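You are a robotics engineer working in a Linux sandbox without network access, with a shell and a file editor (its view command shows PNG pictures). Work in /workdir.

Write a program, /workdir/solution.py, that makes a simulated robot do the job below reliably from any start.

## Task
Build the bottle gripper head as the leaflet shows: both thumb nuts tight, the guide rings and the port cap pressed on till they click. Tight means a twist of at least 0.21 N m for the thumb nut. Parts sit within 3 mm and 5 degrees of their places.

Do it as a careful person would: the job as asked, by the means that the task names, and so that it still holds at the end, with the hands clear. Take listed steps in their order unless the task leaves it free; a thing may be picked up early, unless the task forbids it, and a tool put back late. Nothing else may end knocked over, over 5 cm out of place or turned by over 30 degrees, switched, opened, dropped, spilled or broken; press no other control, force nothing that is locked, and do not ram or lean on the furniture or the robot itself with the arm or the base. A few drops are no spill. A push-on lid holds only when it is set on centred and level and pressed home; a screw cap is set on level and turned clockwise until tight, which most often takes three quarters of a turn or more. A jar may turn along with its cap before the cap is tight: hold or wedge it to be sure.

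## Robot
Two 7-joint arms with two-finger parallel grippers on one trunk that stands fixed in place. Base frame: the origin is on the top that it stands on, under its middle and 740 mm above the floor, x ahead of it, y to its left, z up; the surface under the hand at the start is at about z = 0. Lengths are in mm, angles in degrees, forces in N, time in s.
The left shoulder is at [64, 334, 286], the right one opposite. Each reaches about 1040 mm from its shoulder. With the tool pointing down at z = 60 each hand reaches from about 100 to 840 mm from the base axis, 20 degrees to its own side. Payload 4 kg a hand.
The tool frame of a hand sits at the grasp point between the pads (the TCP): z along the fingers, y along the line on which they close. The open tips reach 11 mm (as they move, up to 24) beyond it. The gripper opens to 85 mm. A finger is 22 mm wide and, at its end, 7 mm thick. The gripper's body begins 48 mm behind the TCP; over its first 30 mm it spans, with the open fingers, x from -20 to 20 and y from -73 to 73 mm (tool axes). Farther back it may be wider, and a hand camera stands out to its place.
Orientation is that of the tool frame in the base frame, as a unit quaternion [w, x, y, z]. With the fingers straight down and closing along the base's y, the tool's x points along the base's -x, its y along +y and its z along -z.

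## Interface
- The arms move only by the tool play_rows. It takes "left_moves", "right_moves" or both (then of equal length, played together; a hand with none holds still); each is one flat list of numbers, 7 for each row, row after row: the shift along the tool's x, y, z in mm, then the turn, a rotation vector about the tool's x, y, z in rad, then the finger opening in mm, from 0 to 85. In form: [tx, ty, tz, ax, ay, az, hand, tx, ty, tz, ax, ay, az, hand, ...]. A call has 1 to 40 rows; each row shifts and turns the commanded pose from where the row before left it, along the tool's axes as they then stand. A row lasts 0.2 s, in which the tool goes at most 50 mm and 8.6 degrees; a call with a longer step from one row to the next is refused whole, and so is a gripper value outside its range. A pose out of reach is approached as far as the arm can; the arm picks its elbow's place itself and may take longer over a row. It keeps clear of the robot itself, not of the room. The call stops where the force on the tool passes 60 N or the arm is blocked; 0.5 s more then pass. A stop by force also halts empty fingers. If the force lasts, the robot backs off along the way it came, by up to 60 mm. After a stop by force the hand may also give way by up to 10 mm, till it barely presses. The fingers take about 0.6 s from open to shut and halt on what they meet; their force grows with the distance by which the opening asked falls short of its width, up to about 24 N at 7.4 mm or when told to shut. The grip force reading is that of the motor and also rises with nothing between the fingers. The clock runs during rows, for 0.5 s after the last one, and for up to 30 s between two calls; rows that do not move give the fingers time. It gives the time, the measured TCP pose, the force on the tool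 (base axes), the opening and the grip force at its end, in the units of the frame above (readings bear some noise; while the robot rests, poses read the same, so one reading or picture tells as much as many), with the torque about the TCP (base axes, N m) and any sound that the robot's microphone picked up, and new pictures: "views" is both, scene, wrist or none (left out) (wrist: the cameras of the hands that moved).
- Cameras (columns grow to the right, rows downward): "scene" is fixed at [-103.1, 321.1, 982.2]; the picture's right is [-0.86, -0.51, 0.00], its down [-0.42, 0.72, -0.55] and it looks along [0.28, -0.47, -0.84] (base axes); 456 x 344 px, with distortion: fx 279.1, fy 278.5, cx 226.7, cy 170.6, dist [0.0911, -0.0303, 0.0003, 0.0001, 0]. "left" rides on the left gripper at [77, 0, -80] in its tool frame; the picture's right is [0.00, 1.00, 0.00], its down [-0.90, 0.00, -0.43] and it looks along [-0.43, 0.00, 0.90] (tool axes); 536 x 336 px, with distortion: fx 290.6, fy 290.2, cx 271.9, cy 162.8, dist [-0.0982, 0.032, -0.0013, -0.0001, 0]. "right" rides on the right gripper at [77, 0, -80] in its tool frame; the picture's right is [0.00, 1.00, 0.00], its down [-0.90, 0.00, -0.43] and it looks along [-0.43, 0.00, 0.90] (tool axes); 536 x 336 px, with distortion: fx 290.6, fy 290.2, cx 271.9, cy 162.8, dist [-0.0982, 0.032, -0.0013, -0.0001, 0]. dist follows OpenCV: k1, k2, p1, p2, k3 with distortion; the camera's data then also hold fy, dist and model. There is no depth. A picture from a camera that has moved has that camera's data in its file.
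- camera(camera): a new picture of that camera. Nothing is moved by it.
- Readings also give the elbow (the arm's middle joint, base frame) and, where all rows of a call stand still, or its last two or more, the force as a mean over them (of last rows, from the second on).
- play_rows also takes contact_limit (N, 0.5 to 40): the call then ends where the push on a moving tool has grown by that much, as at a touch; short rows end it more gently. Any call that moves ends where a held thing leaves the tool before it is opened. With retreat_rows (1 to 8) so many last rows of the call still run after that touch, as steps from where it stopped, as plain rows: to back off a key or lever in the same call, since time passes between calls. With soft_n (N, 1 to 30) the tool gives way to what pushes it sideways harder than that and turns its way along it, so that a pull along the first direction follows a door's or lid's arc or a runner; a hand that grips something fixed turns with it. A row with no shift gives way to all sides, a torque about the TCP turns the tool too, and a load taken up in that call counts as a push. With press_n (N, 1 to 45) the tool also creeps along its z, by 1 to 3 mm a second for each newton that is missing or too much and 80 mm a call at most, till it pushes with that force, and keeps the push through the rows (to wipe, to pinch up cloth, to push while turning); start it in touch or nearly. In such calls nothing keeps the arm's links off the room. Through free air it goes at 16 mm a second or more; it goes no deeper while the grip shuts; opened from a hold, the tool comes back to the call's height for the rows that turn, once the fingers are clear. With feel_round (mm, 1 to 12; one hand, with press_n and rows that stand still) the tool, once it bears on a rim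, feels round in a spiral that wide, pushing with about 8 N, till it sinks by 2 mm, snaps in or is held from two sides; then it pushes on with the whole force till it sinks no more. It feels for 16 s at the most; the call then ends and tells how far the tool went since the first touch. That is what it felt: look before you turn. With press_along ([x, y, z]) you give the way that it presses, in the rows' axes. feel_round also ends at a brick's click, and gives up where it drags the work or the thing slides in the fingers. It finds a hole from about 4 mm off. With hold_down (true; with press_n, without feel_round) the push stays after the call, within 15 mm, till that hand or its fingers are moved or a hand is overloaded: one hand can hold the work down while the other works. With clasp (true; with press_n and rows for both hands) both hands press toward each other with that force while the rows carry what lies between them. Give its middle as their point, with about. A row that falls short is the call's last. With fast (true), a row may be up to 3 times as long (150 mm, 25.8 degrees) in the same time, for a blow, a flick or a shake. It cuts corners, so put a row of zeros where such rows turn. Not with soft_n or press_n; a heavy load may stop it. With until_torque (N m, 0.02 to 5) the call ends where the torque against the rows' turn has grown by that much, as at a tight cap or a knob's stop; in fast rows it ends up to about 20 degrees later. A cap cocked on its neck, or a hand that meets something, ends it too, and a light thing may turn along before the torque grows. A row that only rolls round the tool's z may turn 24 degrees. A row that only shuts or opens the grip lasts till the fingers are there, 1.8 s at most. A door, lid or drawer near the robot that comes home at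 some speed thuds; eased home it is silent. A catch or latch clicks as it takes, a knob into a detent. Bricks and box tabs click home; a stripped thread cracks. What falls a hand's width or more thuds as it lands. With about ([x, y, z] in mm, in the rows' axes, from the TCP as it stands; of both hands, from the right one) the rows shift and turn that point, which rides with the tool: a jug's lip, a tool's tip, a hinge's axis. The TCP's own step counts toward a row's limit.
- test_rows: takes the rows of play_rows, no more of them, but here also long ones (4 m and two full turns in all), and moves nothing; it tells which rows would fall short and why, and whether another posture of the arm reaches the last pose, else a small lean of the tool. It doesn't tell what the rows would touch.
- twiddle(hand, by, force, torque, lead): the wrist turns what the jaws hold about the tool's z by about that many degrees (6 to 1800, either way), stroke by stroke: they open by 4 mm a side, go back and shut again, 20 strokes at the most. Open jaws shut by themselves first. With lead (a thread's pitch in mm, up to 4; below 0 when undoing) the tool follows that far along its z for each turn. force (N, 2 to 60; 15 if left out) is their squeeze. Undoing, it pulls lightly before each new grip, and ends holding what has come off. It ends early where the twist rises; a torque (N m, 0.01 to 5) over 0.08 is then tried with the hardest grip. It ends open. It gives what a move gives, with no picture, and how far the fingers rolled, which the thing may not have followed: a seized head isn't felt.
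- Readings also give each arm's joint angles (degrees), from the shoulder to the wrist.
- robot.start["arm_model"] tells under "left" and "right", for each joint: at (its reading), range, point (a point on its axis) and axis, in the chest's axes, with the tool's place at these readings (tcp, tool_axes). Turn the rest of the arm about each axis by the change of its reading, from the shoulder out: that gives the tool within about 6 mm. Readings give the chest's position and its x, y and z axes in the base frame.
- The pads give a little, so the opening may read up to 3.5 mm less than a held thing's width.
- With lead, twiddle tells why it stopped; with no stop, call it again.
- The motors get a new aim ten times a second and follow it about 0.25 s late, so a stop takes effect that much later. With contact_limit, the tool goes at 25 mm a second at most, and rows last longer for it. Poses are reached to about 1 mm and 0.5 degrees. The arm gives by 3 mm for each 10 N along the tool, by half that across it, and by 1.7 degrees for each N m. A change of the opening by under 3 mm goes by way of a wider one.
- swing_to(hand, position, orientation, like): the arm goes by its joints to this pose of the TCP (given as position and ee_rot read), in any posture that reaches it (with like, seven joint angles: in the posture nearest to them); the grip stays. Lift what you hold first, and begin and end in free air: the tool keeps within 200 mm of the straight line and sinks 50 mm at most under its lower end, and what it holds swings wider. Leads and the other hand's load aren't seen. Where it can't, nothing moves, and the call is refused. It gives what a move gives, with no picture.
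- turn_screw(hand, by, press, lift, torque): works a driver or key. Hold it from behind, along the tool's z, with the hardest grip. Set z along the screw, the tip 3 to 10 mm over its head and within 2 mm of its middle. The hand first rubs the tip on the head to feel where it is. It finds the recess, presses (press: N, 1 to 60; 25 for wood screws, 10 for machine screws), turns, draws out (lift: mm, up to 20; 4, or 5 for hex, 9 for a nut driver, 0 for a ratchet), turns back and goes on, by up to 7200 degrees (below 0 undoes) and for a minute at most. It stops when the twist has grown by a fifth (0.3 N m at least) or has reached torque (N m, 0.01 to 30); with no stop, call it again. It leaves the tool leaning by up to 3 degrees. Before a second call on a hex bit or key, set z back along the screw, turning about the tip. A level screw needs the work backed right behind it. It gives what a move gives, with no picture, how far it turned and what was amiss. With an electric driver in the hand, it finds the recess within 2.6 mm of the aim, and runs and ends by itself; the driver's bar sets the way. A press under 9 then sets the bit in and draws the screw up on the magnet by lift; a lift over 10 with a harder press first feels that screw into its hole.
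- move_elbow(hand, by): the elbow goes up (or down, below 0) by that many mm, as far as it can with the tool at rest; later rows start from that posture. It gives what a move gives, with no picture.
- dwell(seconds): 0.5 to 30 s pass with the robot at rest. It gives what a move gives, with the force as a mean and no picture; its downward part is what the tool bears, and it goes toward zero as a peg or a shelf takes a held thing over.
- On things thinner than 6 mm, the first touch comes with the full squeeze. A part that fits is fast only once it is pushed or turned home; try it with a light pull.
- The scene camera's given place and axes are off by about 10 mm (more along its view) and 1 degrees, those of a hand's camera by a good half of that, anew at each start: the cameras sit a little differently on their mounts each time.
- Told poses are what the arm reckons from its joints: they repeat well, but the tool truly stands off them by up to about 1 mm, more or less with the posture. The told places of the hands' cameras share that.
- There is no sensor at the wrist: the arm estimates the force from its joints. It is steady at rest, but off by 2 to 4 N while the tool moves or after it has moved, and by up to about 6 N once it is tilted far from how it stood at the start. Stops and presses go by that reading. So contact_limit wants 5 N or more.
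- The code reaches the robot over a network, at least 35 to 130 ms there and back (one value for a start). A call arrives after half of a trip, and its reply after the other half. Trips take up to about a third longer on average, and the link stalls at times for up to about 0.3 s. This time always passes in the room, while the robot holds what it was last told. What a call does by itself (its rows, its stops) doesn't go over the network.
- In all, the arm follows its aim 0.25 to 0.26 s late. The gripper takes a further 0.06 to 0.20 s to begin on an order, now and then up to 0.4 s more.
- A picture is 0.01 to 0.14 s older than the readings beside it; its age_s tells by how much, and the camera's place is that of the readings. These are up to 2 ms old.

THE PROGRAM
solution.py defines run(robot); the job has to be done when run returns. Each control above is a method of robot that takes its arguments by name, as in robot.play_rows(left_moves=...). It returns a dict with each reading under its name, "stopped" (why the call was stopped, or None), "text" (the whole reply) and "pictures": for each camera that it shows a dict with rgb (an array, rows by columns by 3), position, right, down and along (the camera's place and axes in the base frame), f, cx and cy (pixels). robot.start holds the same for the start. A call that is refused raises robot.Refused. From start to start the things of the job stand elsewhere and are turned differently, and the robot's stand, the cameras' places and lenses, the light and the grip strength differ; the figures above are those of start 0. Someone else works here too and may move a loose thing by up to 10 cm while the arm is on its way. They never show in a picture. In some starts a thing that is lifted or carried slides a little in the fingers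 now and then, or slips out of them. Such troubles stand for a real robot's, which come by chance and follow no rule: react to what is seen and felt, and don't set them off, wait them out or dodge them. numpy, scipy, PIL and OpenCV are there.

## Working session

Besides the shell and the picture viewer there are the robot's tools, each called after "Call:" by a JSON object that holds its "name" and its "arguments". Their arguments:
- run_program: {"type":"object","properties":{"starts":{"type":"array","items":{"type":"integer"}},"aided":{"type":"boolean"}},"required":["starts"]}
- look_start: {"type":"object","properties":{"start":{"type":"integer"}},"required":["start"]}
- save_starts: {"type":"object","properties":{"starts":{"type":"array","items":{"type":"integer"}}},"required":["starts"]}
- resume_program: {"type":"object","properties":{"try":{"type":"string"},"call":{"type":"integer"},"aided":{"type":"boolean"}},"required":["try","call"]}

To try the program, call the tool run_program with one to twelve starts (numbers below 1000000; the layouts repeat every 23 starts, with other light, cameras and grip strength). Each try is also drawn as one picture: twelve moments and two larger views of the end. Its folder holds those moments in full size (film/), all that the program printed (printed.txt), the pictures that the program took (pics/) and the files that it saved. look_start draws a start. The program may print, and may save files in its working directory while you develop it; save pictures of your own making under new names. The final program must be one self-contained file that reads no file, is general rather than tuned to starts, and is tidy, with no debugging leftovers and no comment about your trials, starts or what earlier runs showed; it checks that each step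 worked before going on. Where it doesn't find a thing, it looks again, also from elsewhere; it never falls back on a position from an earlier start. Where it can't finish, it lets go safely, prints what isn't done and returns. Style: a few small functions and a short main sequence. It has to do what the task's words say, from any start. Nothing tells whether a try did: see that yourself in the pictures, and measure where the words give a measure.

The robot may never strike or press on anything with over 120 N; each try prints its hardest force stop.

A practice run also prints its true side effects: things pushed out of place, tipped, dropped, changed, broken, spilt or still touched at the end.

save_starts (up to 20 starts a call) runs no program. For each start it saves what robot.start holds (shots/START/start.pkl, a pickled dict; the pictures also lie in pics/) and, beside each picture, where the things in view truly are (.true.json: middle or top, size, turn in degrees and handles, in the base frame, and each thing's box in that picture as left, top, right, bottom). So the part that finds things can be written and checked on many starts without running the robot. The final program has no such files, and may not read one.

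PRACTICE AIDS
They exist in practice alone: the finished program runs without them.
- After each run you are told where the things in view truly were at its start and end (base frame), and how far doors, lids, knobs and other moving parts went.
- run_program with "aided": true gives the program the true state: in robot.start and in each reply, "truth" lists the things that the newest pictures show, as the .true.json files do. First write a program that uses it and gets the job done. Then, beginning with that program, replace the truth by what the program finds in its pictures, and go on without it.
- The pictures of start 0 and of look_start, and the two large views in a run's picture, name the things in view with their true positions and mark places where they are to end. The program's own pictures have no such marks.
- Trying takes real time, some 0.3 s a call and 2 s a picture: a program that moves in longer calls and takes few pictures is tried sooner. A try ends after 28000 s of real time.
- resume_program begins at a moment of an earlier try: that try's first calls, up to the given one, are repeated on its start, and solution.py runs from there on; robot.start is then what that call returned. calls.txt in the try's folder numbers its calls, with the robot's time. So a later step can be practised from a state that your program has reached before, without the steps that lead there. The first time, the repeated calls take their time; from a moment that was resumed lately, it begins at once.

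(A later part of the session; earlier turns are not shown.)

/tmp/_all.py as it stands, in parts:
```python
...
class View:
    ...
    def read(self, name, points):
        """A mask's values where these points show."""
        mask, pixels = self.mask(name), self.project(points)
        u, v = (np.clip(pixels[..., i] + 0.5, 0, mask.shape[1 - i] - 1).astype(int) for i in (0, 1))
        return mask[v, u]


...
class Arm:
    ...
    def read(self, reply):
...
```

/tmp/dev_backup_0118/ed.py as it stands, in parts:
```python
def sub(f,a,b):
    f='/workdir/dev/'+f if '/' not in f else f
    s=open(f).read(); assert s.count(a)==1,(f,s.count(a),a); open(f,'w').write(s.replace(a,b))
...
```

```bash
cd /workdir; sed -n 1,330p dev/p7_job*
```

```text
# ---------------------------------------------------------------- choosing grips

MARGIN, HOVER = 10.0, 70.0
BRUSH = 1.7  # the finger tips go this much lower for the thin plate, so that they brush the table
THREAD_PITCH, THREAD_LENGTH = 1.25, 8.0
SLIDES = (0, 0), (50, 0), (-50, 0), (0, 22), (0, -22)
STEEP, ASLANT = (0, 7, -7, 14, -14, 22, -22), (33, -33, 45, -45)
PITCHES = {1: (STEEP, ASLANT), 0: (ASLANT, (70, -70)), -1: (ASLANT, (0,))}  # by way up: the plain ones, the others


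def grips(part, plain):
    """Ways to hold a part, as (cost, the part in the tool frame). The plain ones are central. They lean little if
    the part is upright; if not, they hold it aslant, so that the hand can give it a quarter turn."""
    kind, way_up, found = part.kind, part.way_up(), []
    offsets = {PLATE: [(41, 0), (-41, 0)], GUIDE: [(7.5, 0), (-7.5, 0), (0, 19.2), (0, -19.2)]}.get(kind, [(7.5, 0), (-7.5, 0)])
    upright = max(kind.grip - kind.width / 2 * abs(part.R[2, 1]), 1.2 - max(part.p[2], 0))
    lowest = {1: upright, 0: max(kind.grip - 5, 2), -1: 2}[way_up]
    for pitch in PITCHES[way_up][0] + PITCHES[way_up][1] * (not plain):
        R, lean = facing(0, pitch).T, np.radians(pitch)
        for extra, (x, y) in enumerate([(np.clip(pitch / 2, -5, 5), 0)] + offsets * (way_up > 0 and not plain)):
            height = (2 if y else lowest) + 11 * abs(np.sin(lean))
            if kind is PLATE or height - x * np.tan(lean) < kind.height - (4 if way_up else 3):
                grip = kind.at(tip_reach(kind.width - 2 * abs(y)) * UP - R @ [x, y, height], R)
                cost = (pitch / (8 if kind is PLATE else 20)) ** 2 if way_up > 0 else 3 + abs(abs(pitch) - 45) / 10
                found.append((cost + min(extra, 1), grip.flipped() if way_up < 0 else grip))
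    return found


def grip_width(grip):
    """The opening of a grip: across the part, or, off its middle, across its wall."""
    return grip.kind.width - 2 * abs(grip.p[1])


def levelled(part):
    """A part's pose; the plate's without its roll."""
    if part.kind is not PLATE:
        return part
    yaw, nose, _ = Rotation.from_matrix(part.R).as_euler('ZYX', degrees=True)
    return part.at(part.p, turn('ZY', yaw, nose))


def above(spot):
    """Where a part is brought before it is lowered onto a spot: the fingers may reach below the plate."""
    return spot.at(spot.p + 12 * UP * (spot.kind is PLATE), spot.R)


def posed(spots, way_up):
    """Upright spots, with the part turned this way up."""
    if way_up == 0:
        return [spot.kind.lying(spot.p, yaw) for spot in spots[:2] for yaw in (0, 90, 180, 270)]
    return [spot if way_up > 0 else spot.flipped() for spot in spots]


def hand_poses(grip, goal, spins):
    """The tool poses that have a gripped part at `goal`, spun about its axis by each of `spins`."""
    R = goal.R @ turn('z', spins) @ grip.R.T
    return goal.p - R @ grip.p, R


def best_way(scene, arm, p, R, rise, slides, *fingers, **things):
    """For each tool pose: the cost of getting between it and the open, and the sideways slide that this begins
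    with. `slides` are the choices, along the tool's x and y."""
    slides = np.array([unit(R @ [x, y, 0] * [1, 1, 0]) * np.hypot(x, y) + 3 * UP * bool(x or y) for x, y in slides])
    home = (arm.shoulder - p) * [1, 1, 0]
    home *= np.maximum(1 - 330 / np.linalg.norm(home, axis=1, keepdims=True), 0)
    offsets = np.array([share * slides + UP for share in (0, 0.3)] + [slides + z * UP for z in (1, 12, 28, rise / 2, rise)]
                       + [slides + (rise + 100) * UP + share * home for share in (0.3, 0.6)])
    risks = scene.risk(arm, (p + offsets).reshape(-1, 3), np.tile(R, (offsets[..., 0, 0].size, 1, 1)), *fingers, **things)
    risks = risks.reshape(offsets.shape[:-1])
    costs = risks[:-2].mean(0) + np.minimum(risks[-2:].sum(0), 4) + 3 * (np.arange(len(slides)) > 0)[:, None]
    return costs.min(0), slides[costs.argmin(0), np.arange(len(p))]


# ---------------------------------------------------------------- the job

SURVEY = [(-25, 400, 470, 180, -45), (-55, 400, 480, 180, -15), (-45, 420, 420, 255, 0), (-20, 380, 450, 180, -15),
          (-10, 400, 430, 95, 0), (25, 330, 480, 180, -20), (65, 380, 470, 180, -8), (100, 330, 450, 130, -5)]


class Job:
    """One arm works at a time; the other waits, turned outward."""

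    def __init__(self, robot):
        self.arms, self.scene, self.views = [Arm(robot, 'left'), Arm(robot, 'right')], Scene(), []
        self.busy, self.whim, self.missing, self.hunches = self.arms[1], 0.0, None, []

    def survey(self):
        """Looks over the table with both hands, and again from other stances until the manifold shows."""
        for nudge in (0, 12, -12):
            stops = np.array(SURVEY) + [nudge, 0, 0, 0, 0]
            for arm in self.arms:
                arm.line(arm.hand.p + [-20, 0, max(370 - arm.hand.p[2], 0)])
            left, right = self.arms
            right.swing(right.mirrored(*stops[-1]))
            left.swing(left.mirrored(*stops[0]))
            self.scene, self.views = Scene(), []
            self.take_in(np.vstack([self.sweep(left, stops), self.sweep(right, stops[::-1])]))
            if self.scene.head:
                return
        raise DeadEnd('the manifold was not found')

    def sweep(self, arm, stops):
        """Takes a picture at each stop and corrects the camera by them. Returns the details that they share."""
        for stop in stops:
            with contextlib.suppress(Trouble):
                arm.follow([arm.mirrored(*stop)])
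            self.views.append(arm.picture())
        return calibrate(self.views[-len(stops):])

    def take_in(self, details):
        scene = self.scene
        scene.fixed += filter(None, [find_leaflet(self.views, details)])
        views = [view.without(scene.fixed) for view in self.views]
        head, share = find_manifold(views)
        if share > 0.3:
            scene.head = head
            scene.note_plate(views)
            scene.uneven = scene.stock(PLATE)
            for view in views:
                scene.carve(view)
            scene.note(self.views, 8)

    def travel(self, arm, p, R, opening=None):
        """Takes an arm to a pose. Fingers that are to change their opening travel at the narrower one."""
        if self.busy is not arm:
            self.park()
            self.busy = arm
        if opening and opening < arm.opening:
            arm.set_fingers(opening)
        arm.follow(self.scene.route(arm, p, R))
        if opening and opening > arm.opening:
            arm.set_fingers(opening)

    def park(self):
        self.travel(self.busy, *self.busy.pose(self.busy.mirrored(90, 360, 400, 180, 0)))

    def look(self, arm):
        self.views.append(arm.picture())
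        self.scene.carve(self.views[-1])
        return self.views[-1]

    def look_at(self, spot):
        """Looks at a spot from a direction that is safe, clear, new and otherwise left to chance."""
        scene, R = self.scene, facing(*np.mgrid[0:360:20, -25:30:15].reshape(2, -1))
        sights = R @ [0.3, 0, -0.95] * np.linspace(30, 330, 16)[:, None, None] + spot
        hidden = np.min([thing.distance(sights) for thing in scene.fixed + scene.loose + [scene.head]], (0, 1)) < 5
        stale = np.linalg.norm(sights[-1] - self.views[-1].eye, axis=1) < 130
        p = sights[-1] - R @ [77, 0, -80]
        costs = np.array([scene.risk(arm, p, R, 85) + (arm is not self.busy) for arm in self.arms])
        costs += 4 * hidden + 3 * stale + 2 * RANDOM.random(len(p))
        side, i = np.unravel_index(costs.argmin(), costs.shape)
        if np.isinf(costs.min()):
            raise Trouble('a spot cannot be looked at')
        self.travel(self.arms[side], p[i], R[i], 85)
        return self.look(self.arms[side])

    def search(self, kind, spots, looks=1):
        """Looks at one spot after another until there is one more part of this kind. Tells whether there is."""
        scene, known = self.scene, len(self.scene.stock(kind))
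        for spot in spots:
            with contextlib.suppress(Trouble):
                views = [self.look_at(spot * [1, 1, 0]) for _ in range(looks)]
                scene.note(views, 4, kind, middle=spot[:2], half=(300, 300))
                if kind is PLATE:
                    scene.note_plate(views, (5, 25, 50))
            if len(scene.stock(kind)) > known:
                return True
        return False

    def find(self, kind):
        """Searches for a part: where one went missing or half showed, under the plate, and all over the table."""
        scene = self.scene
        views = [view.without(scene.fixed + scene.loose + [scene.head]) for view in self.views[:2 * len(SURVEY)]]
        faint = [] if kind is PLATE else sorted(find_parts(views, kind, 8), key=lambda hit: -hit[1])
        hunches = self.hunches[:-3:-1] + [part for part, _ in faint if scene.clutter_at(part.p) > 0][:2]
        if self.search(kind, [part.p for part in hunches]):
            return
        for plate in scene.stock(PLATE) * (kind is RING):
            self.hunches.append(plate)
            self.move(*self.plan([plate], None, 0))
            if self.search(kind, plate.world([[0, 0, 0], [-120, 0, 0], [120, 0, 0]])):
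                return
        spots = np.mgrid[-100:700:250, -750:751:250, 0:1].reshape(3, -1).T
        if not self.search(kind, 2 * sorted(spots, key=lambda spot: np.linalg.norm(spot - scene.head.p))):
            raise DeadEnd(f'no {kind.name} was found within reach')

    def best_pose(self, arm, grip, goal, rise, taken=None, sliding=False):
        """The safest way for an arm to put a gripped part at `goal`, or to take it (`taken`) from there. Returns the
        cost, the tool's pose, and the slides on the way in and on the way out."""
        p, R = hand_poses(grip, goal, grip.kind.spins)
        slides, width = SLIDES if sliding else SLIDES[:1], grip_width(grip)
        cost, way_in = best_way(self.scene, arm, p, R, rise, slides[:3], width + MARGIN, without=taken)
        way_out = way_in
        if taken:
            leaving, way_out = best_way(self.scene, arm, p + 2 * UP, R, rise, slides, width, grip, without=taken)
            cost += leaving / 4
        cost += self.whim * RANDOM.random(len(p)) + angle_between(arm.hand.R, R) / 900
        i = cost.argmin()
        return cost[i], Thing(None, p[i], R[i]), way_in[i], way_out[i]

    def costs(self, choices, *goal):
        """For each arm and grip, the cost of its best pose."""
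        return np.array([[cost / 2 + self.best_pose(arm, grip, *goal)[0] + 0.2 * (arm is not self.busy)
                          for cost, grip in choices] for arm in self.arms]) + self.whim * RANDOM.random(len(choices))

    def free_spots(self, part, goal):
        """A few places on bare table, between a part and its goal, where the part has room."""
        scene, kind, chosen = self.scene, part.kind, []
        spots = [kind.at([x, y, 0], turn('z', yaw)) for x in range(160, 561, 40)
                 for y in range(-400, 401, 40) for yaw in ((0, 45, 90, 135) if kind is PLATE else (0,))]
        skins = np.array([spot.world(kind.skin) for spot in spots])
        room = np.min([thing.distance(skins) for thing in scene.fixed + scene.loose + scene.uneven + [scene.head]], 0).min(1)
        bare = np.all([scene.clutter_at(skins + shift).max(1) == 0 for shift in [0, *circle(15, 0, 4)]], 0)
        ranks = [np.linalg.norm(spot.p - (part.p + goal.p) / 2) - 6 * min(gap, 50) for spot, gap in zip(spots, room)]
        for i in np.argsort(ranks):
            if bare[i] and room[i] > 12 and all(np.linalg.norm(spots[i].p - other.p) > 110 for other in chosen):
                chosen.append(spots[i])
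        return chosen[:5]

    def relays(self, part, goal, rise):
        """Spots on the table where a part is upright, nearer to upright or at least has room, each with the cost of
        going on from there."""
        places, again = self.free_spots(part, goal or part), grips(part.kind.at([0, 0, 0]), False)
        onward = self.costs(again, goal, rise) if goal else 0
        for way_up in range(part.way_up(), min(part.way_up() + 2, 2)):
            for spot in posed(places, way_up):
                taking = self.costs(again if way_up > 0 else grips(spot, True), spot, HOVER, part)
                yield spot, 2 + np.min(taking + (onward if way_up > 0 else 20 - 20 * way_up))

    def options(self, part, goal, rise, plain, relay):
        """Moves for one part, as (cost, part, arm, grip, spot)."""
        choices, ways = grips(part, plain), []
        taking = self.costs(choices, levelled(part), HOVER, part, not plain)
        possible = np.isfinite(taking).any(0)
        choices, taking = list(itertools.compress(choices, possible)), taking[:, possible]
        if choices and relay:
            ways = [(taking + self.costs(choices, above(spot), HOVER, part) + onward, spot)
                    for spot, onward in self.relays(part, goal, rise)]
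        elif choices and goal and part.R[2, 2] > np.cos(np.radians(6)):
            ways = [(taking + self.costs(choices, goal, rise), None)]
        for costs, spot in ways:
            arm, choice = np.unravel_index(costs.argmin(), costs.shape)
            yield costs.min(), part, self.arms[arm], choices[choice][1], spot

    def plan(self, parts, goal, rise):
        """The next move toward having one of these parts at `goal`: (part, arm, grip, spot). With a spot, the part
        is to be set down there: for another grip, or because it is in the way. Without a goal, it is only moved aside."""
        best = (np.inf,)
        for plain, relay, good_enough in ((True, False, 3 - 2 * self.whim), (False, False, 5), (False, True, np.inf)):
            options = [option for part in parts for option in self.options(part, goal, rise, plain, relay)]
            best = min([best, *options], key=lambda option: option[0])
            if best[0] < good_enough:
                return best[1:]
        in_the_way = [other for other in self.scene.loose
                      if goal and other not in parts and other.distance(np.array([part.middle() for part in parts])).min() < 60]
        if in_the_way:
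            return self.plan(in_the_way, None, 0)
        raise Trouble(f'a {parts[0].kind.name} cannot be gripped where it is', parts[0])

    def confirm(self, arm, part):
        """Looks at a part from close by and returns it as it is seen there."""
        scene, kind, view = self.scene, part.kind, self.look(arm)
        scene.loose.remove(part)
        scene.note([view], 3, None if part.way_up() > 0 else kind, middle=part.p[:2], half=(150, 150))
        same = [other for other in scene.stock(kind) if np.linalg.norm(other.middle() - part.middle()) < kind.radius]
        if any(abs(other.way_up()) != abs(part.way_up()) for other in same):
            raise Trouble(f'a {kind.name} is not the way up that it seemed')
        scene.loose = [other for other in scene.loose if other not in same]
        if kind is PLATE:
            seen, share = fit_plate(part, [view], [1.5, 1.5, 0.5, 1, 0.3, 0.5])
        else:
            seen, share = fit_round(part, [view], 1.5)
            share = max(share, likeness(seen, view) + 0.2)
        if share < 0.42:
            raise Trouble(f'a {kind.name} is no longer where it was seen', part)
        scene.loose.append(seen)
        return seen

    def pick(self, part, arm, grip):
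        kind, width = part.kind, grip_width(grip)
        _, hand, way_in, way_out = self.best_pose(arm, grip, levelled(part), HOVER, part, True)
        self.travel(arm, hand.p + way_in + HOVER * UP, hand.R, width + MARGIN)
        seen = self.confirm(arm, part)
        hand = hand.within(levelled(part)).out_of(levelled(seen))
        if np.isinf(self.scene.risk(arm, hand.p[None] + UP, hand.R[None], width + MARGIN, without=seen)):
            raise Trouble(f'there is no room to grip a {kind.name}')
        self.scene.loose.remove(seen)
        limit = 8 + 4 * min(self.whim, 2)
        arm.line(hand.p + (way_in if way_in.any() else HOVER / 2 * UP), hand.R, contact_limit=limit + 2)
        if arm.line(hand.p - BRUSH * (kind is PLATE) * UP, hand.R, contact_limit=limit) < 2.5:
            arm.set_fingers(0)
        if abs(arm.width - width) < 3:
            arm.held = seen.within(arm.hand)
            arm.held.p[1] = grip.p[1]
        else:
            arm.set_fingers(width + MARGIN)
        slide = way_out if arm.held else way_in
        if slide.any():
            arm.line(hand.p + slide, hand.R, contact_limit=15)
        arm.line(hand.p + slide + HOVER * UP, hand.R, step=25)
        if not arm.held:
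            raise Trouble(f'the fingers did not get a {kind.name}', seen)

    def check_grip(self, arm, view):
        """Measures how the held part sits, in case it has slid."""
        part = arm.held.out_of(arm.hand)
        seen, share = fit(part, [view], [2, 2, 2, 2, 2, 0.5 * (part.kind is PLATE)])
        if share > 0.5 and np.abs(seen.world(part.kind.skin) - part.world(part.kind.skin)).max() > 3:
            arm.held = seen.within(arm.hand)

    def set_down(self, arm, spots):
        """Sets the held part down on the safest of these spots."""
        grip = levelled(arm.held.out_of(arm.hand)).within(arm.hand)
        ways = [(*self.best_pose(arm, grip, above(spot), HOVER)[:2], spot) for spot in spots]
        cost, hand, spot = min(ways, key=lambda way: way[0], default=(np.inf, None, None))
        if np.isinf(cost):
            raise Trouble(f'there is no room to set a {grip.kind.name} down')
        self.travel(arm, hand.p + HOVER * UP, hand.R)
        arm.line(hand.p + 8 * UP, hand.R, contact_limit=10)
        if arm.line(hand.p + spot.p - above(spot).p - UP, hand.R, step=4, contact_limit=6) > 11:
            arm.line(hand.p + HOVER * UP, hand.R, step=25)
            self.scene.uneven.append(spot)
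            raise Trouble(f'something is in the way of setting a {grip.kind.name} down')
        self.let_go(arm)
        self.scene.loose.append(spot)

    def empty_hand(self):
        arm = self.busy
```

```bash
cd /workdir; sed -n '331,$p' dev/p7_job*
```

```text
        if arm.held:
            part = arm.held.out_of(arm.hand)
            self.set_down(arm, posed(self.free_spots(part, part), -arm.held.way_up()))

    def let_go(self, arm):
        arm.set_fingers(arm.width + MARGIN)
        arm.line(arm.hand.p + HOVER * UP, step=25)

    def seat(self, kind, seat):
        return kind.at(self.scene.head.world(seat + kind.short * UP), self.scene.head.R)

    def measure_head(self, view):
        head, share = fit(self.scene.head, [view], [1, 1, 0, 0, 0, 0.2])
        if share > 0.3:
            self.scene.head = head

    def insert(self, arm, seat):
        kind = arm.held.kind
        gap = kind.entry - seat[2] - kind.short
        cost, hand, *_ = self.best_pose(arm, arm.held, self.seat(kind, seat), gap + 55)
        p, R = hand.p, hand.R
        if not np.isfinite(cost):
            raise Trouble(f'a {kind.name} cannot be fitted as it is held')
        looks = p + (gap + 55) * UP + np.outer([90, -90, 0] if kind is PLATE else [0], R[:, 1])
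        risks = self.scene.risk(arm, looks, np.array([R] * len(looks)), arm.width, arm.held)
        self.travel(arm, looks[np.argmin(risks + 5 * (np.arange(len(looks)) == 2))], R)
        view = arm.picture()
        self.check_grip(arm, view)
        self.measure_head(view.without([arm.held.out_of(arm.hand)]))
        places, axes = hand_poses(arm.held, self.seat(kind, seat), np.arange(0, 360, 180 if kind is PLATE else 1))
        p, R = (poses[angle_between(R, axes).argmin()] for poses in (places, axes))
        for height in (30, 4, 4):
            arm.line(p + (gap + height) * UP, R)
        down, home, arm.clicked = (-UP @ R).tolist(), p[2] + np.clip(gap / 2, 2.5, 4), False
        arm.line(p - 12 * UP, R, step=4, contact_limit=8)
        if arm.hand.p[2] > home and not arm.clicked:
            arm.play(rest=3, press_n=10, press_along=down, feel_round=3)
            arm.line(arm.hand.p - (arm.hand.p[2] - p[2] + 12) * UP, step=4, contact_limit=8)
        if kind.clicks and not arm.clicked:
            arm.play(rest=8, press_n=25, press_along=down)
        if not (arm.clicked if kind.clicks else arm.hand.p[2] <= home):
            arm.line(p + (gap + 55) * UP, R, step=20)
            if kind.clicks and any(lost.kind is kind for lost in self.hunches):
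                arm.held = arm.held.flipped()  # it may have landed upside down, which looks much the same
            raise Trouble(f'a {kind.name} did not go on')
        self.let_go(arm)

    def shows(self, kind, seat):
        """Whether a part shows over its seat, from where the hand is or else from other sides."""
        head = self.scene.head
        for side in range(3):
            view = self.look_at(head.world(seat + kind.height * UP)) if side else self.look(self.busy)
            if presence(view, head, kind, seat) > 0.8:
                return True
        return False

    def rub_down(self, kind, top):
        """Feels with the finger tips for a point on a part's top, and rubs the part down if it is high there. Returns
        how much too high it is then."""
        opening, rise = 16 if kind is PLATE else kind.width - 18, kind.entry + kind.height + 25 - top[2]
        heading, pitch = np.mgrid[0:360:10, -21:22:7].reshape(2, -1)
        R = facing(heading, pitch)
        p = top - tip_reach(opening) * R[:, :, 2] + np.outer(11 * np.abs(np.sin(np.radians(pitch))), UP)
        costs = np.array([best_way(self.scene, arm, p, R, rise, SLIDES[:1], opening)[0] + (arm is not self.busy)
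                          + angle_between(arm.hand.R, R) / 900 for arm in self.arms]) + (pitch / 10) ** 2
        if np.isinf(costs.min()):
            raise Trouble(f'there is no room to press a {kind.name} down')
        side, i = np.unravel_index(costs.argmin(), costs.shape)
        arm, p, R = self.arms[side], p[i], R[i]
        self.travel(arm, p + rise * UP, R, opening)
        arm.line(p - 8 * UP, R, step=4, contact_limit=6)
        if arm.hand.p[2] - p[2] > 3 or kind.clicks and arm.hand.p[2] - p[2] > -3:
            beats = np.linspace(0, 2 * np.pi, 40)
            wiggle = (0 if kind.clicks else 2.5) * np.c_[np.sin(4 * beats), np.sin(5 * beats), 0 * beats]
            arm.play(arm.hand.p + wiggle, [R] * 40, press_n=25 if kind.clicks else 8, press_along=(-UP @ R).tolist())
        high = arm.hand.p[2] - p[2]
        arm.line(p + rise * UP, R, step=25)
        return high

    def press_home(self, kind, seat):
        """Whether a part is felt at its seat; the plate is felt at both ends."""
        tops = self.scene.head.world([seat + [x, y, kind.height] for x, y in (STUDS if kind is PLATE else [(0, 0)])])
        highs = [self.rub_down(kind, top) for top in tops]
        if max(highs) > 3:
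            raise Trouble(f'a {kind.name} sits too high')
        return min(highs) > -3

    def strokes(self, nut):
        """The arm and the tool poses for the longest safe stroke about a nut's axis."""
        spins, options = np.arange(0, -570, -8), []
        for arm, (cost, grip) in itertools.product(self.arms, grips(nut, True)):
            p, R = hand_poses(grip, nut, spins)
            risks = np.max([self.scene.risk(arm, p + z * UP, R, NUT.width + 12) for z in (1, HOVER)], 0)
            options += [(risks[i:i + rows].max() / 2 + cost + 50 / rows + 0.2 * (arm is not self.busy), arm, grip, spins[i:i + rows])
                        for rows in (26, 18, 12, 7) for i in range(45)]
        cost, *stroke = min(options, key=lambda option: option[0])
        if not np.isfinite(cost):
            raise Trouble('there is no room to turn a thumb nut')
        return stroke

    def tighten(self, seat):
        """Screws a nut down in strokes with the hardest grip. It is tight when it holds so hard that its corners force
        the turning jaws apart, which takes about 0.3 N m."""
        nut = self.seat(NUT, seat)
        arm, grip, spins = self.strokes(nut)
        p, R = hand_poses(grip, nut, spins)
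        self.travel(arm, p[0] + HOVER * UP, R[0], NUT.width + 12)
        p, R = hand_poses(grip, fit_round(nut, [arm.picture()], 1)[0], spins)
        holds, travel = 0, THREAD_PITCH * (spins[0] - spins) / 360
        for sunk in np.arange(0, 2 * THREAD_LENGTH, travel[-1]):
            places, widths = p - np.minimum(sunk + travel, THREAD_LENGTH)[:, None] * UP, []
            if arm.line(places[0], R[0], contact_limit=8) > 3:
                break
            arm.set_fingers(0)
            stops = range(len(R) - 4 * (sunk + travel[-1] > THREAD_LENGTH - 0.5), len(R) + 1)
            for first, last in zip([1, *stops], stops):
                arm.play(places[first:last], R[first:last], start=(places[first - 1], R[first - 1]))
                widths.append(arm.width)
            holds = holds + 1 if np.max(widths - np.minimum.accumulate(widths)) > 0.35 else 0
            arm.set_fingers(NUT.width + 12)
            if holds == 2:
                break
            arm.play(places[::-1], R[::-1], rest=1)
        arm.line(arm.hand.p + HOVER * UP, step=25)
        if holds < 2:
            raise Trouble('a thumb nut does not get tight')

    def move(self, part, arm, grip, spot):
        self.pick(part, arm, grip)
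        if spot:
            self.set_down(arm, [spot])

    def fetch(self, kind, seat):
        """Takes a part in hand as its seat needs it, by way of the table if the grip has to be changed."""
        if self.missing:
            lost, self.missing = self.missing, None
            self.hunches.append(lost)
            self.search(lost.kind, 2 * [lost.p], looks=2)
        for _ in range(6):
            if not self.scene.stock(kind):
                self.find(kind)
            self.move(*self.plan(self.scene.stock(kind), self.seat(kind, seat), kind.entry - seat[2] - kind.short + 55))
            if self.busy.held:
                return
        raise Trouble(f'no grip on a {kind.name} suits its place')

    def put_on(self, kind, seat):
        """Puts a part on the manifold and checks it there. After a mishap it may be there already."""
        self.empty_hand()
        if self.whim and self.shows(kind, seat) and self.press_home(kind, seat):
            self.missing = None
            return
        self.fetch(kind, seat)
        self.insert(self.busy, seat)
        if not (self.press_home if kind is PLATE else self.shows)(kind, seat):
            raise Trouble(f'a {kind.name} is not where it was put', self.seat(kind, seat))

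    def persist(self, attempts, step, *arguments):
        """Tries a step until it works, with choices that are more and more left to chance."""
        for attempt in range(attempts):
            self.whim = 0.5 * attempt
            try:
                return step(*arguments)
            except Trouble as trouble:
                print(f'Trouble: {trouble}.')
                self.missing = trouble.lost or self.missing
        raise DeadEnd('the step was tried in vain')

    def mount(self, kind, seat):
        self.persist(10, self.put_on, kind, seat)
        if kind is NUT:
            self.persist(3, self.tighten, seat)
            seat = seat - THREAD_LENGTH * UP
        self.scene.head.shape = self.scene.head.shape.plus(kind.shape, seat)

    def finish(self):
        """Lets go of what is still held and takes the hand out of the way."""
        for step in (self.empty_hand, self.empty_hand, self.park) if self.scene.head else ():
            with contextlib.suppress(Trouble):
                step()


def run(robot):
    job = Job(robot)
    steps = [(kind, seat) for kind in (RING, BELL, PLATE, NUT, LINER, GUIDE, CAP) for seat in kind.seats]
    try:
        job.survey()
        while steps:
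            job.mount(*steps[0])
            del steps[0]
    except (Trouble, DeadEnd) as trouble:
        print(f'Stopped: {trouble}. Not done:', ', '.join(kind.name for kind, _ in steps))
    job.finish()
```

```bash
cd /workdir; cat /tmp/t14.py; cat dev/dry.py; cat dev/fake.py; cat dev/z_debug.py; cat dev/build.sh
```

```text
import warnings; warnings.filterwarnings('ignore')
sys_argv=__import__('sys').argv; ks=list(map(int,sys_argv[1:])); del sys_argv[1:]
exec(open('dev/dry.py').read())
for k in ks:
    job=job_for(k); sc=job.scene; rng=np.random.default_rng(k); out=[]
    for kind,up in ((NUT,-1),(CAP,-1),(RING,0)):
        t=time.time(); keep=list(sc.loose); part=sc.stock(kind)[0]; others=[o for o in sc.stock(kind) if o is not part]
        sc.loose=[o for o in sc.loose if o.kind is not kind]; nf=len(sc.fixed); sc.fixed+=others
        sc.loose.append(kind.lying(part.p,rng.uniform(0,360)) if up==0 else part.flipped())
        s=dry(job,kind,kind.seats[0],out); sc.loose=keep; del sc.fixed[nf:]
        print(k,up,s,'%.0fs'%(time.time()-t),out,flush=True); out.clear()
exec(open('dev/vlib.py').read()); exec(open('dev/fake.py').read())
import re
def gname(g):
    pitch=round(np.degrees(np.arcsin(g.R.T[0,2]))); x,y,_=g.R.T@(tip_reach(grip_width(g))*UP-g.p)
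    return f'{pitch or ""}'+('' if abs(x)<5.1 else 'x')+('' if abs(y)<1 else 'w')
def dry(job,kind,seat,out):
    sc=job.scene; s=kind.name.split()[0][:3]
    def go(arm,p,R):
        if job.busy is not arm:
            b=job.busy; q=b.pose(b.mirrored(90,360,400,180,0)); sc.route(b,*q); b.hand=Thing(None,*q); job.busy=arm
        try: sc.route(arm,p,R)
        except Trouble: out.append(f'NOWAY{arm.stance(arm.hand.p,arm.hand.R).round()}->{arm.stance(p,R).round()}')
        arm.hand=Thing(None,p,R)
    try:
        for leg in range(4):
            rise=kind.entry-seat[2]-kind.short+55
            part,arm,grip,spot=job.plan(sc.stock(kind),job.seat(kind,seat),rise)
            c,h,wi,wo=job.best_pose(arm,grip,levelled(part),HOVER,part,True); arm.width=grip_width(grip)+10; go(arm,h.p+wi+HOVER*UP,h.R); arm.hand=Thing(None,h.p+wo+HOVER*UP,h.R)
            sc.loose.remove(part); arm.held=grip; arm.opening=0; arm.width=grip_width(grip)
            c2,h,*_=job.best_pose(arm,grip,above(spot) if spot else job.seat(kind,seat),HOVER if spot else rise); go(arm,h.p+(HOVER if spot else rise)*UP,h.R); arm.held=None
            s+=f':{arm.side[0]}{gname(grip)}{"i" if wi.any() else ""}{"o" if wo.any() else ""}({c:.0f},{c2:.0f})'
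            if spot is None: break
            sc.loose.append(spot)
    except Trouble as e: s+=':'+str(e); job.busy.held=None
    return s
if __name__=='__main__' and len(sys.argv)>1:
  for k in map(int,sys.argv[1:]):
    job=job_for(k); sc=job.scene; out=[]; t0=time.time()
    for o in TRUTH[str(k)]:
        if o['name'] in KINDS and not any(np.hypot(*(p.p[:2]-o['centre'][:2]))<10 for p in sc.loose): sc.loose.append(KINDS[o['name']].at([*o['centre'][:2],0]))
    for kind in (RING,BELL,PLATE,NUT,LINER,GUIDE,CAP):
        for seat in kind.seats:
            s=dry(job,kind,seat,out)
            sc.head.shape=sc.head.shape.plus(kind.shape,seat)
            if not re.fullmatch(r'\w+:[lr]-?(7|14|22)?\([012],[012]\)',s) or kind is PLATE: out.append(s)
    print(k,'%.0fs'%(time.time()-t0),' '.join(out),flush=True)
"""kinematic stand-in robot for planner tests"""
class FakeRobot:
    class Refused(Exception): pass
    def __init__(s):
        s.start={'left_position':[456.6,-54.3,378.1],'left_ee_rot':[0,0,1,0],'left_grip_width':85.,'left_ft_torque':[0,0,0],'right_ft_torque':[0,0,0],'right_position':[435.1,-643.8,310.9],'right_ee_rot':[0,0,1,0],'right_grip_width':85.}
def job_for(k):
    import os
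    job=Job(FakeRobot()); f=f'/tmp/scene{k}.pkl'
    cams=stored(k); job.views=sum(survey_views(k,cams),[])
    for a,c in zip(job.arms,cams): a.camera=c
    if os.path.exists(f):
        d=pickle.load(open(f,'rb')); sc=job.scene
        sc.head=Thing(MANIFOLD,*d['head']); sc.fixed+=[Thing(LEAFLET,*x) for x in d['leaf']]; sc.loose=[KINDS[n].at(p,R) for n,p,R in d['loose']]; sc.clutter=d['clutter']
    else:
        job.take_in(np.vstack([c.pts for c in cams])); sc=job.scene
        pickle.dump(dict(head=(sc.head.p,sc.head.R),leaf=[(t.p,t.R) for t in sc.fixed[1:]],loose=[(t.kind.name,t.p,t.R) for t in sc.loose],clutter=sc.clutter),open(f,'wb'))
    L,R=job.arms; L.hand=Thing(None,*L.pose(L.mirrored(*SURVEY[-1]))); R.hand=Thing(None,*R.pose(R.mirrored(*SURVEY[0]))); job.busy=R
    return job
def job_at(run, n):
    """the scene as it was at a saved picture"""
    k=int(run.split('start')[1])%23; job=job_for(k); v=vload(f'/workdir/runs/{run}/v{n:03d}.pkl'); sc=job.scene
    sc.head,sc.loose=v.head,v.loose; sc.fixed[1:]=[Thing(LEAFLET,*x) for x in v.d['fixed']]
    for a in job.arms: a.hand=Thing(None,*a.pose(a.mirrored(90,360,400,180,0)))
    job.busy=job.arms[v.d['side']=='right']; job.busy.hand=v.hand
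    return job,v
def why(sc,arm,p,R,opening,load=None):
    hand=hand_spheres(opening); c=p+hand[:,:3]@R.T; j,l=arm.posture(p[None],R[None])
    names=['head','trunk','mast','leaf'][:2+len(sc.fixed)]+[t.kind.name for t in sc.loose]
    g=[(n,round(float((t.distance(c)-hand[:,3]).min()),1)) for n,t in zip(names,[sc.head,arm.trunk,*sc.fixed,*sc.loose])]
    return [x for x in g if x[1]<6],'links',[round(float(t.distance(l).min()-50)) for t in sc.fixed],'j',j[0].round()


# ================= DEV ONLY
import pickle, time, traceback, warnings
warnings.filterwarnings('ignore')
np.set_printoptions(precision=1, suppress=True, linewidth=220)
_LOG = open('log.txt', 'w'); _S = dict(t=0, n=0, pic=0, truth=None, job=None, tag='')
def _log(*a):
    print('%6.1f' % _S['t'], *a, file=_LOG, flush=True)
def _hpr(R):
    h, p, r = Rotation.from_matrix(R * [-1, 1, -1]).as_euler('ZYX', degrees=True); return np.array([h, -p, r])
def _show(x):
    if isinstance(x, Thing): return f'<{x.kind.name if x.kind else "thing"} {x.p} {Rotation.from_matrix(x.R).as_euler("ZYX", degrees=True)}>'
    if isinstance(x, Kind): return x.name
    if isinstance(x, Arm): return x.side
    if isinstance(x, View): return 'view'
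    if isinstance(x, (tuple, list)): return '(' + ', '.join(map(_show, x[:8])) + ')'
    if isinstance(x, np.ndarray) and x.shape == (3, 3) and abs(x).max() < 1.01: return 'hpr' + str(_hpr(x))
    if isinstance(x, np.ndarray) and x.size > 9: return 'arr'
    if isinstance(x, float): return '%.2f' % x
    return str(x)
class _Spy:
    def __init__(s, robot): s._r = robot; s.start = robot.start; s.Refused = robot.Refused
    def __getattr__(s, name):
        def call(**kw):
            try: d = getattr(s._r, name)(**kw)
            except Exception as e: _log('REFUSED', name, repr(e)[:300]); raise
            _S['n'] += 1; _S['t'] = d.get('t', _S['t']); _S['truth'] = d.get('truth') or _S['truth']; _S['last'] = d
            if name == 'camera': return d
            side = kw.get('hand') or ('left' if 'left_moves' in kw else 'right')
            w, x, y, z = d[side + '_ee_rot']; rows = kw.get(side + '_moves', [])
            extra = [l for l in d['text'].split('\n') if l.strip() and not l.startswith(('left_', 'right_', 'chest', 't:')) and 'joints allow' not in l and 'changed by as much' not in l]
            _log('   #%d' % _S['n'], side[0], name[:5], len(rows) // 7, {k: v for k, v in kw.items() if np.isscalar(v) and k != 'hand'} or '', np.array(d[side + '_position']),
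                 _hpr(Rotation.from_quat([x, y, z, w]).as_matrix()), 'w', d[side + '_grip_width'], 'F', np.array(d[side + '_ft_force']), 'Tz', d[side + '_ft_torque'][2],
                 'j3 %.0f' % d[side + '_joint angles'][2], 'f%.0f' % d[side + '_finger_force'], 'STOP' if d['stopped'] else '', ' | '.join(extra)[:330])
            return d
        return call
def _trace(cls, name):
    f = getattr(cls, name)
    def g(self, *a, **k):
        if name in ('mount', 'pick', 'insert', 'tighten', 'set_down', 'survey', 'search', 'find', 'shows', 'rub_down'): _log(name.upper(), _show(a)); _S['tag'] = name
        c = time.process_time()
        try: r = f(self, *a, **k)
        except (Trouble, DeadEnd) as e: _log('TROUBLE in', name, e); raise
        if name in ('plan', 'search', 'shows', 'rub_down'): _log('  ', name, '->', _show(r), 'cpu %.1f' % (time.process_time() - c))
        return r
    setattr(cls, name, g)
for _n in ('mount', 'pick', 'insert', 'tighten', 'set_down', 'survey', 'plan', 'confirm', 'find', 'search', 'shows', 'rub_down'):
    if hasattr(Job, _n): _trace(Job, _n)
_trace(Scene, 'route')
_fit = fit
def fit(thing, views, spread, masked=True):
    r = _fit(thing, views, spread, masked)
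    import sys
    who = sys._getframe(1).f_code.co_name
    if who in ('fit_round', 'fit_plate'): who = sys._getframe(2).f_code.co_name
    if who not in ('<listcomp>', 'likeness', 'find_parts', 'calibrate', 'find_manifold', 'find_plate', 'find_leaflet', 'presence'):
        _log('   fit in', who, _show(thing), 'moved', thing.local(r[0].p), Rotation.from_matrix(thing.R.T @ r[0].R).as_rotvec(degrees=True), 'share %.2f' % r[1])
    return r
_presence = presence
def presence(*a):
    r = _presence(*a); _log('   presence %.2f' % r); return r
_picture = Arm.picture
def _pic(self):
    v = _picture(self); d = _S['last']; c = self.camera; _S['pic'] += 1; sc = _S['job'].scene
    name = 'v%03d' % _S['pic']; _log('   picture', name, '#%d' % _S['n'], _S['tag'])
    pic = dict(d['pictures'][self.side]); pic['rgb'] = cv2.imencode('.png', pic['rgb'])[1]
    pickle.dump(dict(pic=pic, p=self.hand.p, R=self.hand.R, width=self.width, side=self.side, truth=d.get('truth'), cam=(c.shift, c.twist, c.tint), tag=_S['tag'],
                     held=self.held and (self.held.kind.name, self.held.p, self.held.R), head=sc.head and (sc.head.p, sc.head.R, sc.head.shape.lathes, sc.head.shape.boxes),
                     loose=[(t.kind.name, t.p, t.R) for t in sc.loose], fixed=[(t.p, t.R) for t in sc.fixed[1:]]), open(name + '.pkl', 'wb'))
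    return v
Arm.picture = _pic
_init = Job.__init__
def _new(self, robot): _init(self, robot); _S['job'] = self
Job.__init__ = _new
_run = run
def run(robot):
    t0 = time.time()
    try: _run(_Spy(robot))
    except Exception: _log(traceback.format_exc()); print(traceback.format_exc()[-600:])
    print('sim %.0f s, real %.0f s, cpu %.0f s, calls %d' % (_S['t'], time.time() - t0, time.process_time(), _S['n']))
#!/bin/bash
# dev/build.sh [final] [extra files]
cd /workdir
if [ "$1" = final ]; then cat dev/p[0-9]_*.py > solution.py; else cat dev/p[0-9]_*.py dev/z_debug.py "$@" > solution.py; fi
python3 -m py_compile solution.py && wc -l solution.py
```

```bash
cd /workdir; python3 - <<'E'
exec(open('dev/ed.py').read())
import inspect; print(open('dev/ed.py').read())
E
```

```text
def sub(f,a,b):
    f='/workdir/dev/'+f if '/' not in f else f
    s=open(f).read(); assert s.count(a)==1,(f,s.count(a),a); open(f,'w').write(s.replace(a,b))
def between(f,a,b,new):
    f='/workdir/dev/'+f if '/' not in f else f
    s=open(f).read(); i=s.index(a); j=s.index(b,i+1) if b else len(s); open(f,'w').write(s[:i]+new+s[j:])
```

```bash
cd /workdir; python3 - <<'E'
exec(open('dev/ed.py').read())
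sub('p7_job.py',"for spot in spots[:2] for yaw in (0, 90, 180, 270)]","for i, spot in enumerate(spots) for yaw in 45 * i + np.arange(0, 360, 90)]")
E
dev/build.sh; timeout 500 python3 /tmp/t14.py 4
```

```text
1406 solution.py
4 -1 thu:l45(1,6):r45(7,0):r14(0,0) 48s []
4 -1 por:l-45(4,0):r-45(1,4):r(0,0) 38s []
4 0 buf:l45(2,0):r-14(0,1) 28s []
```

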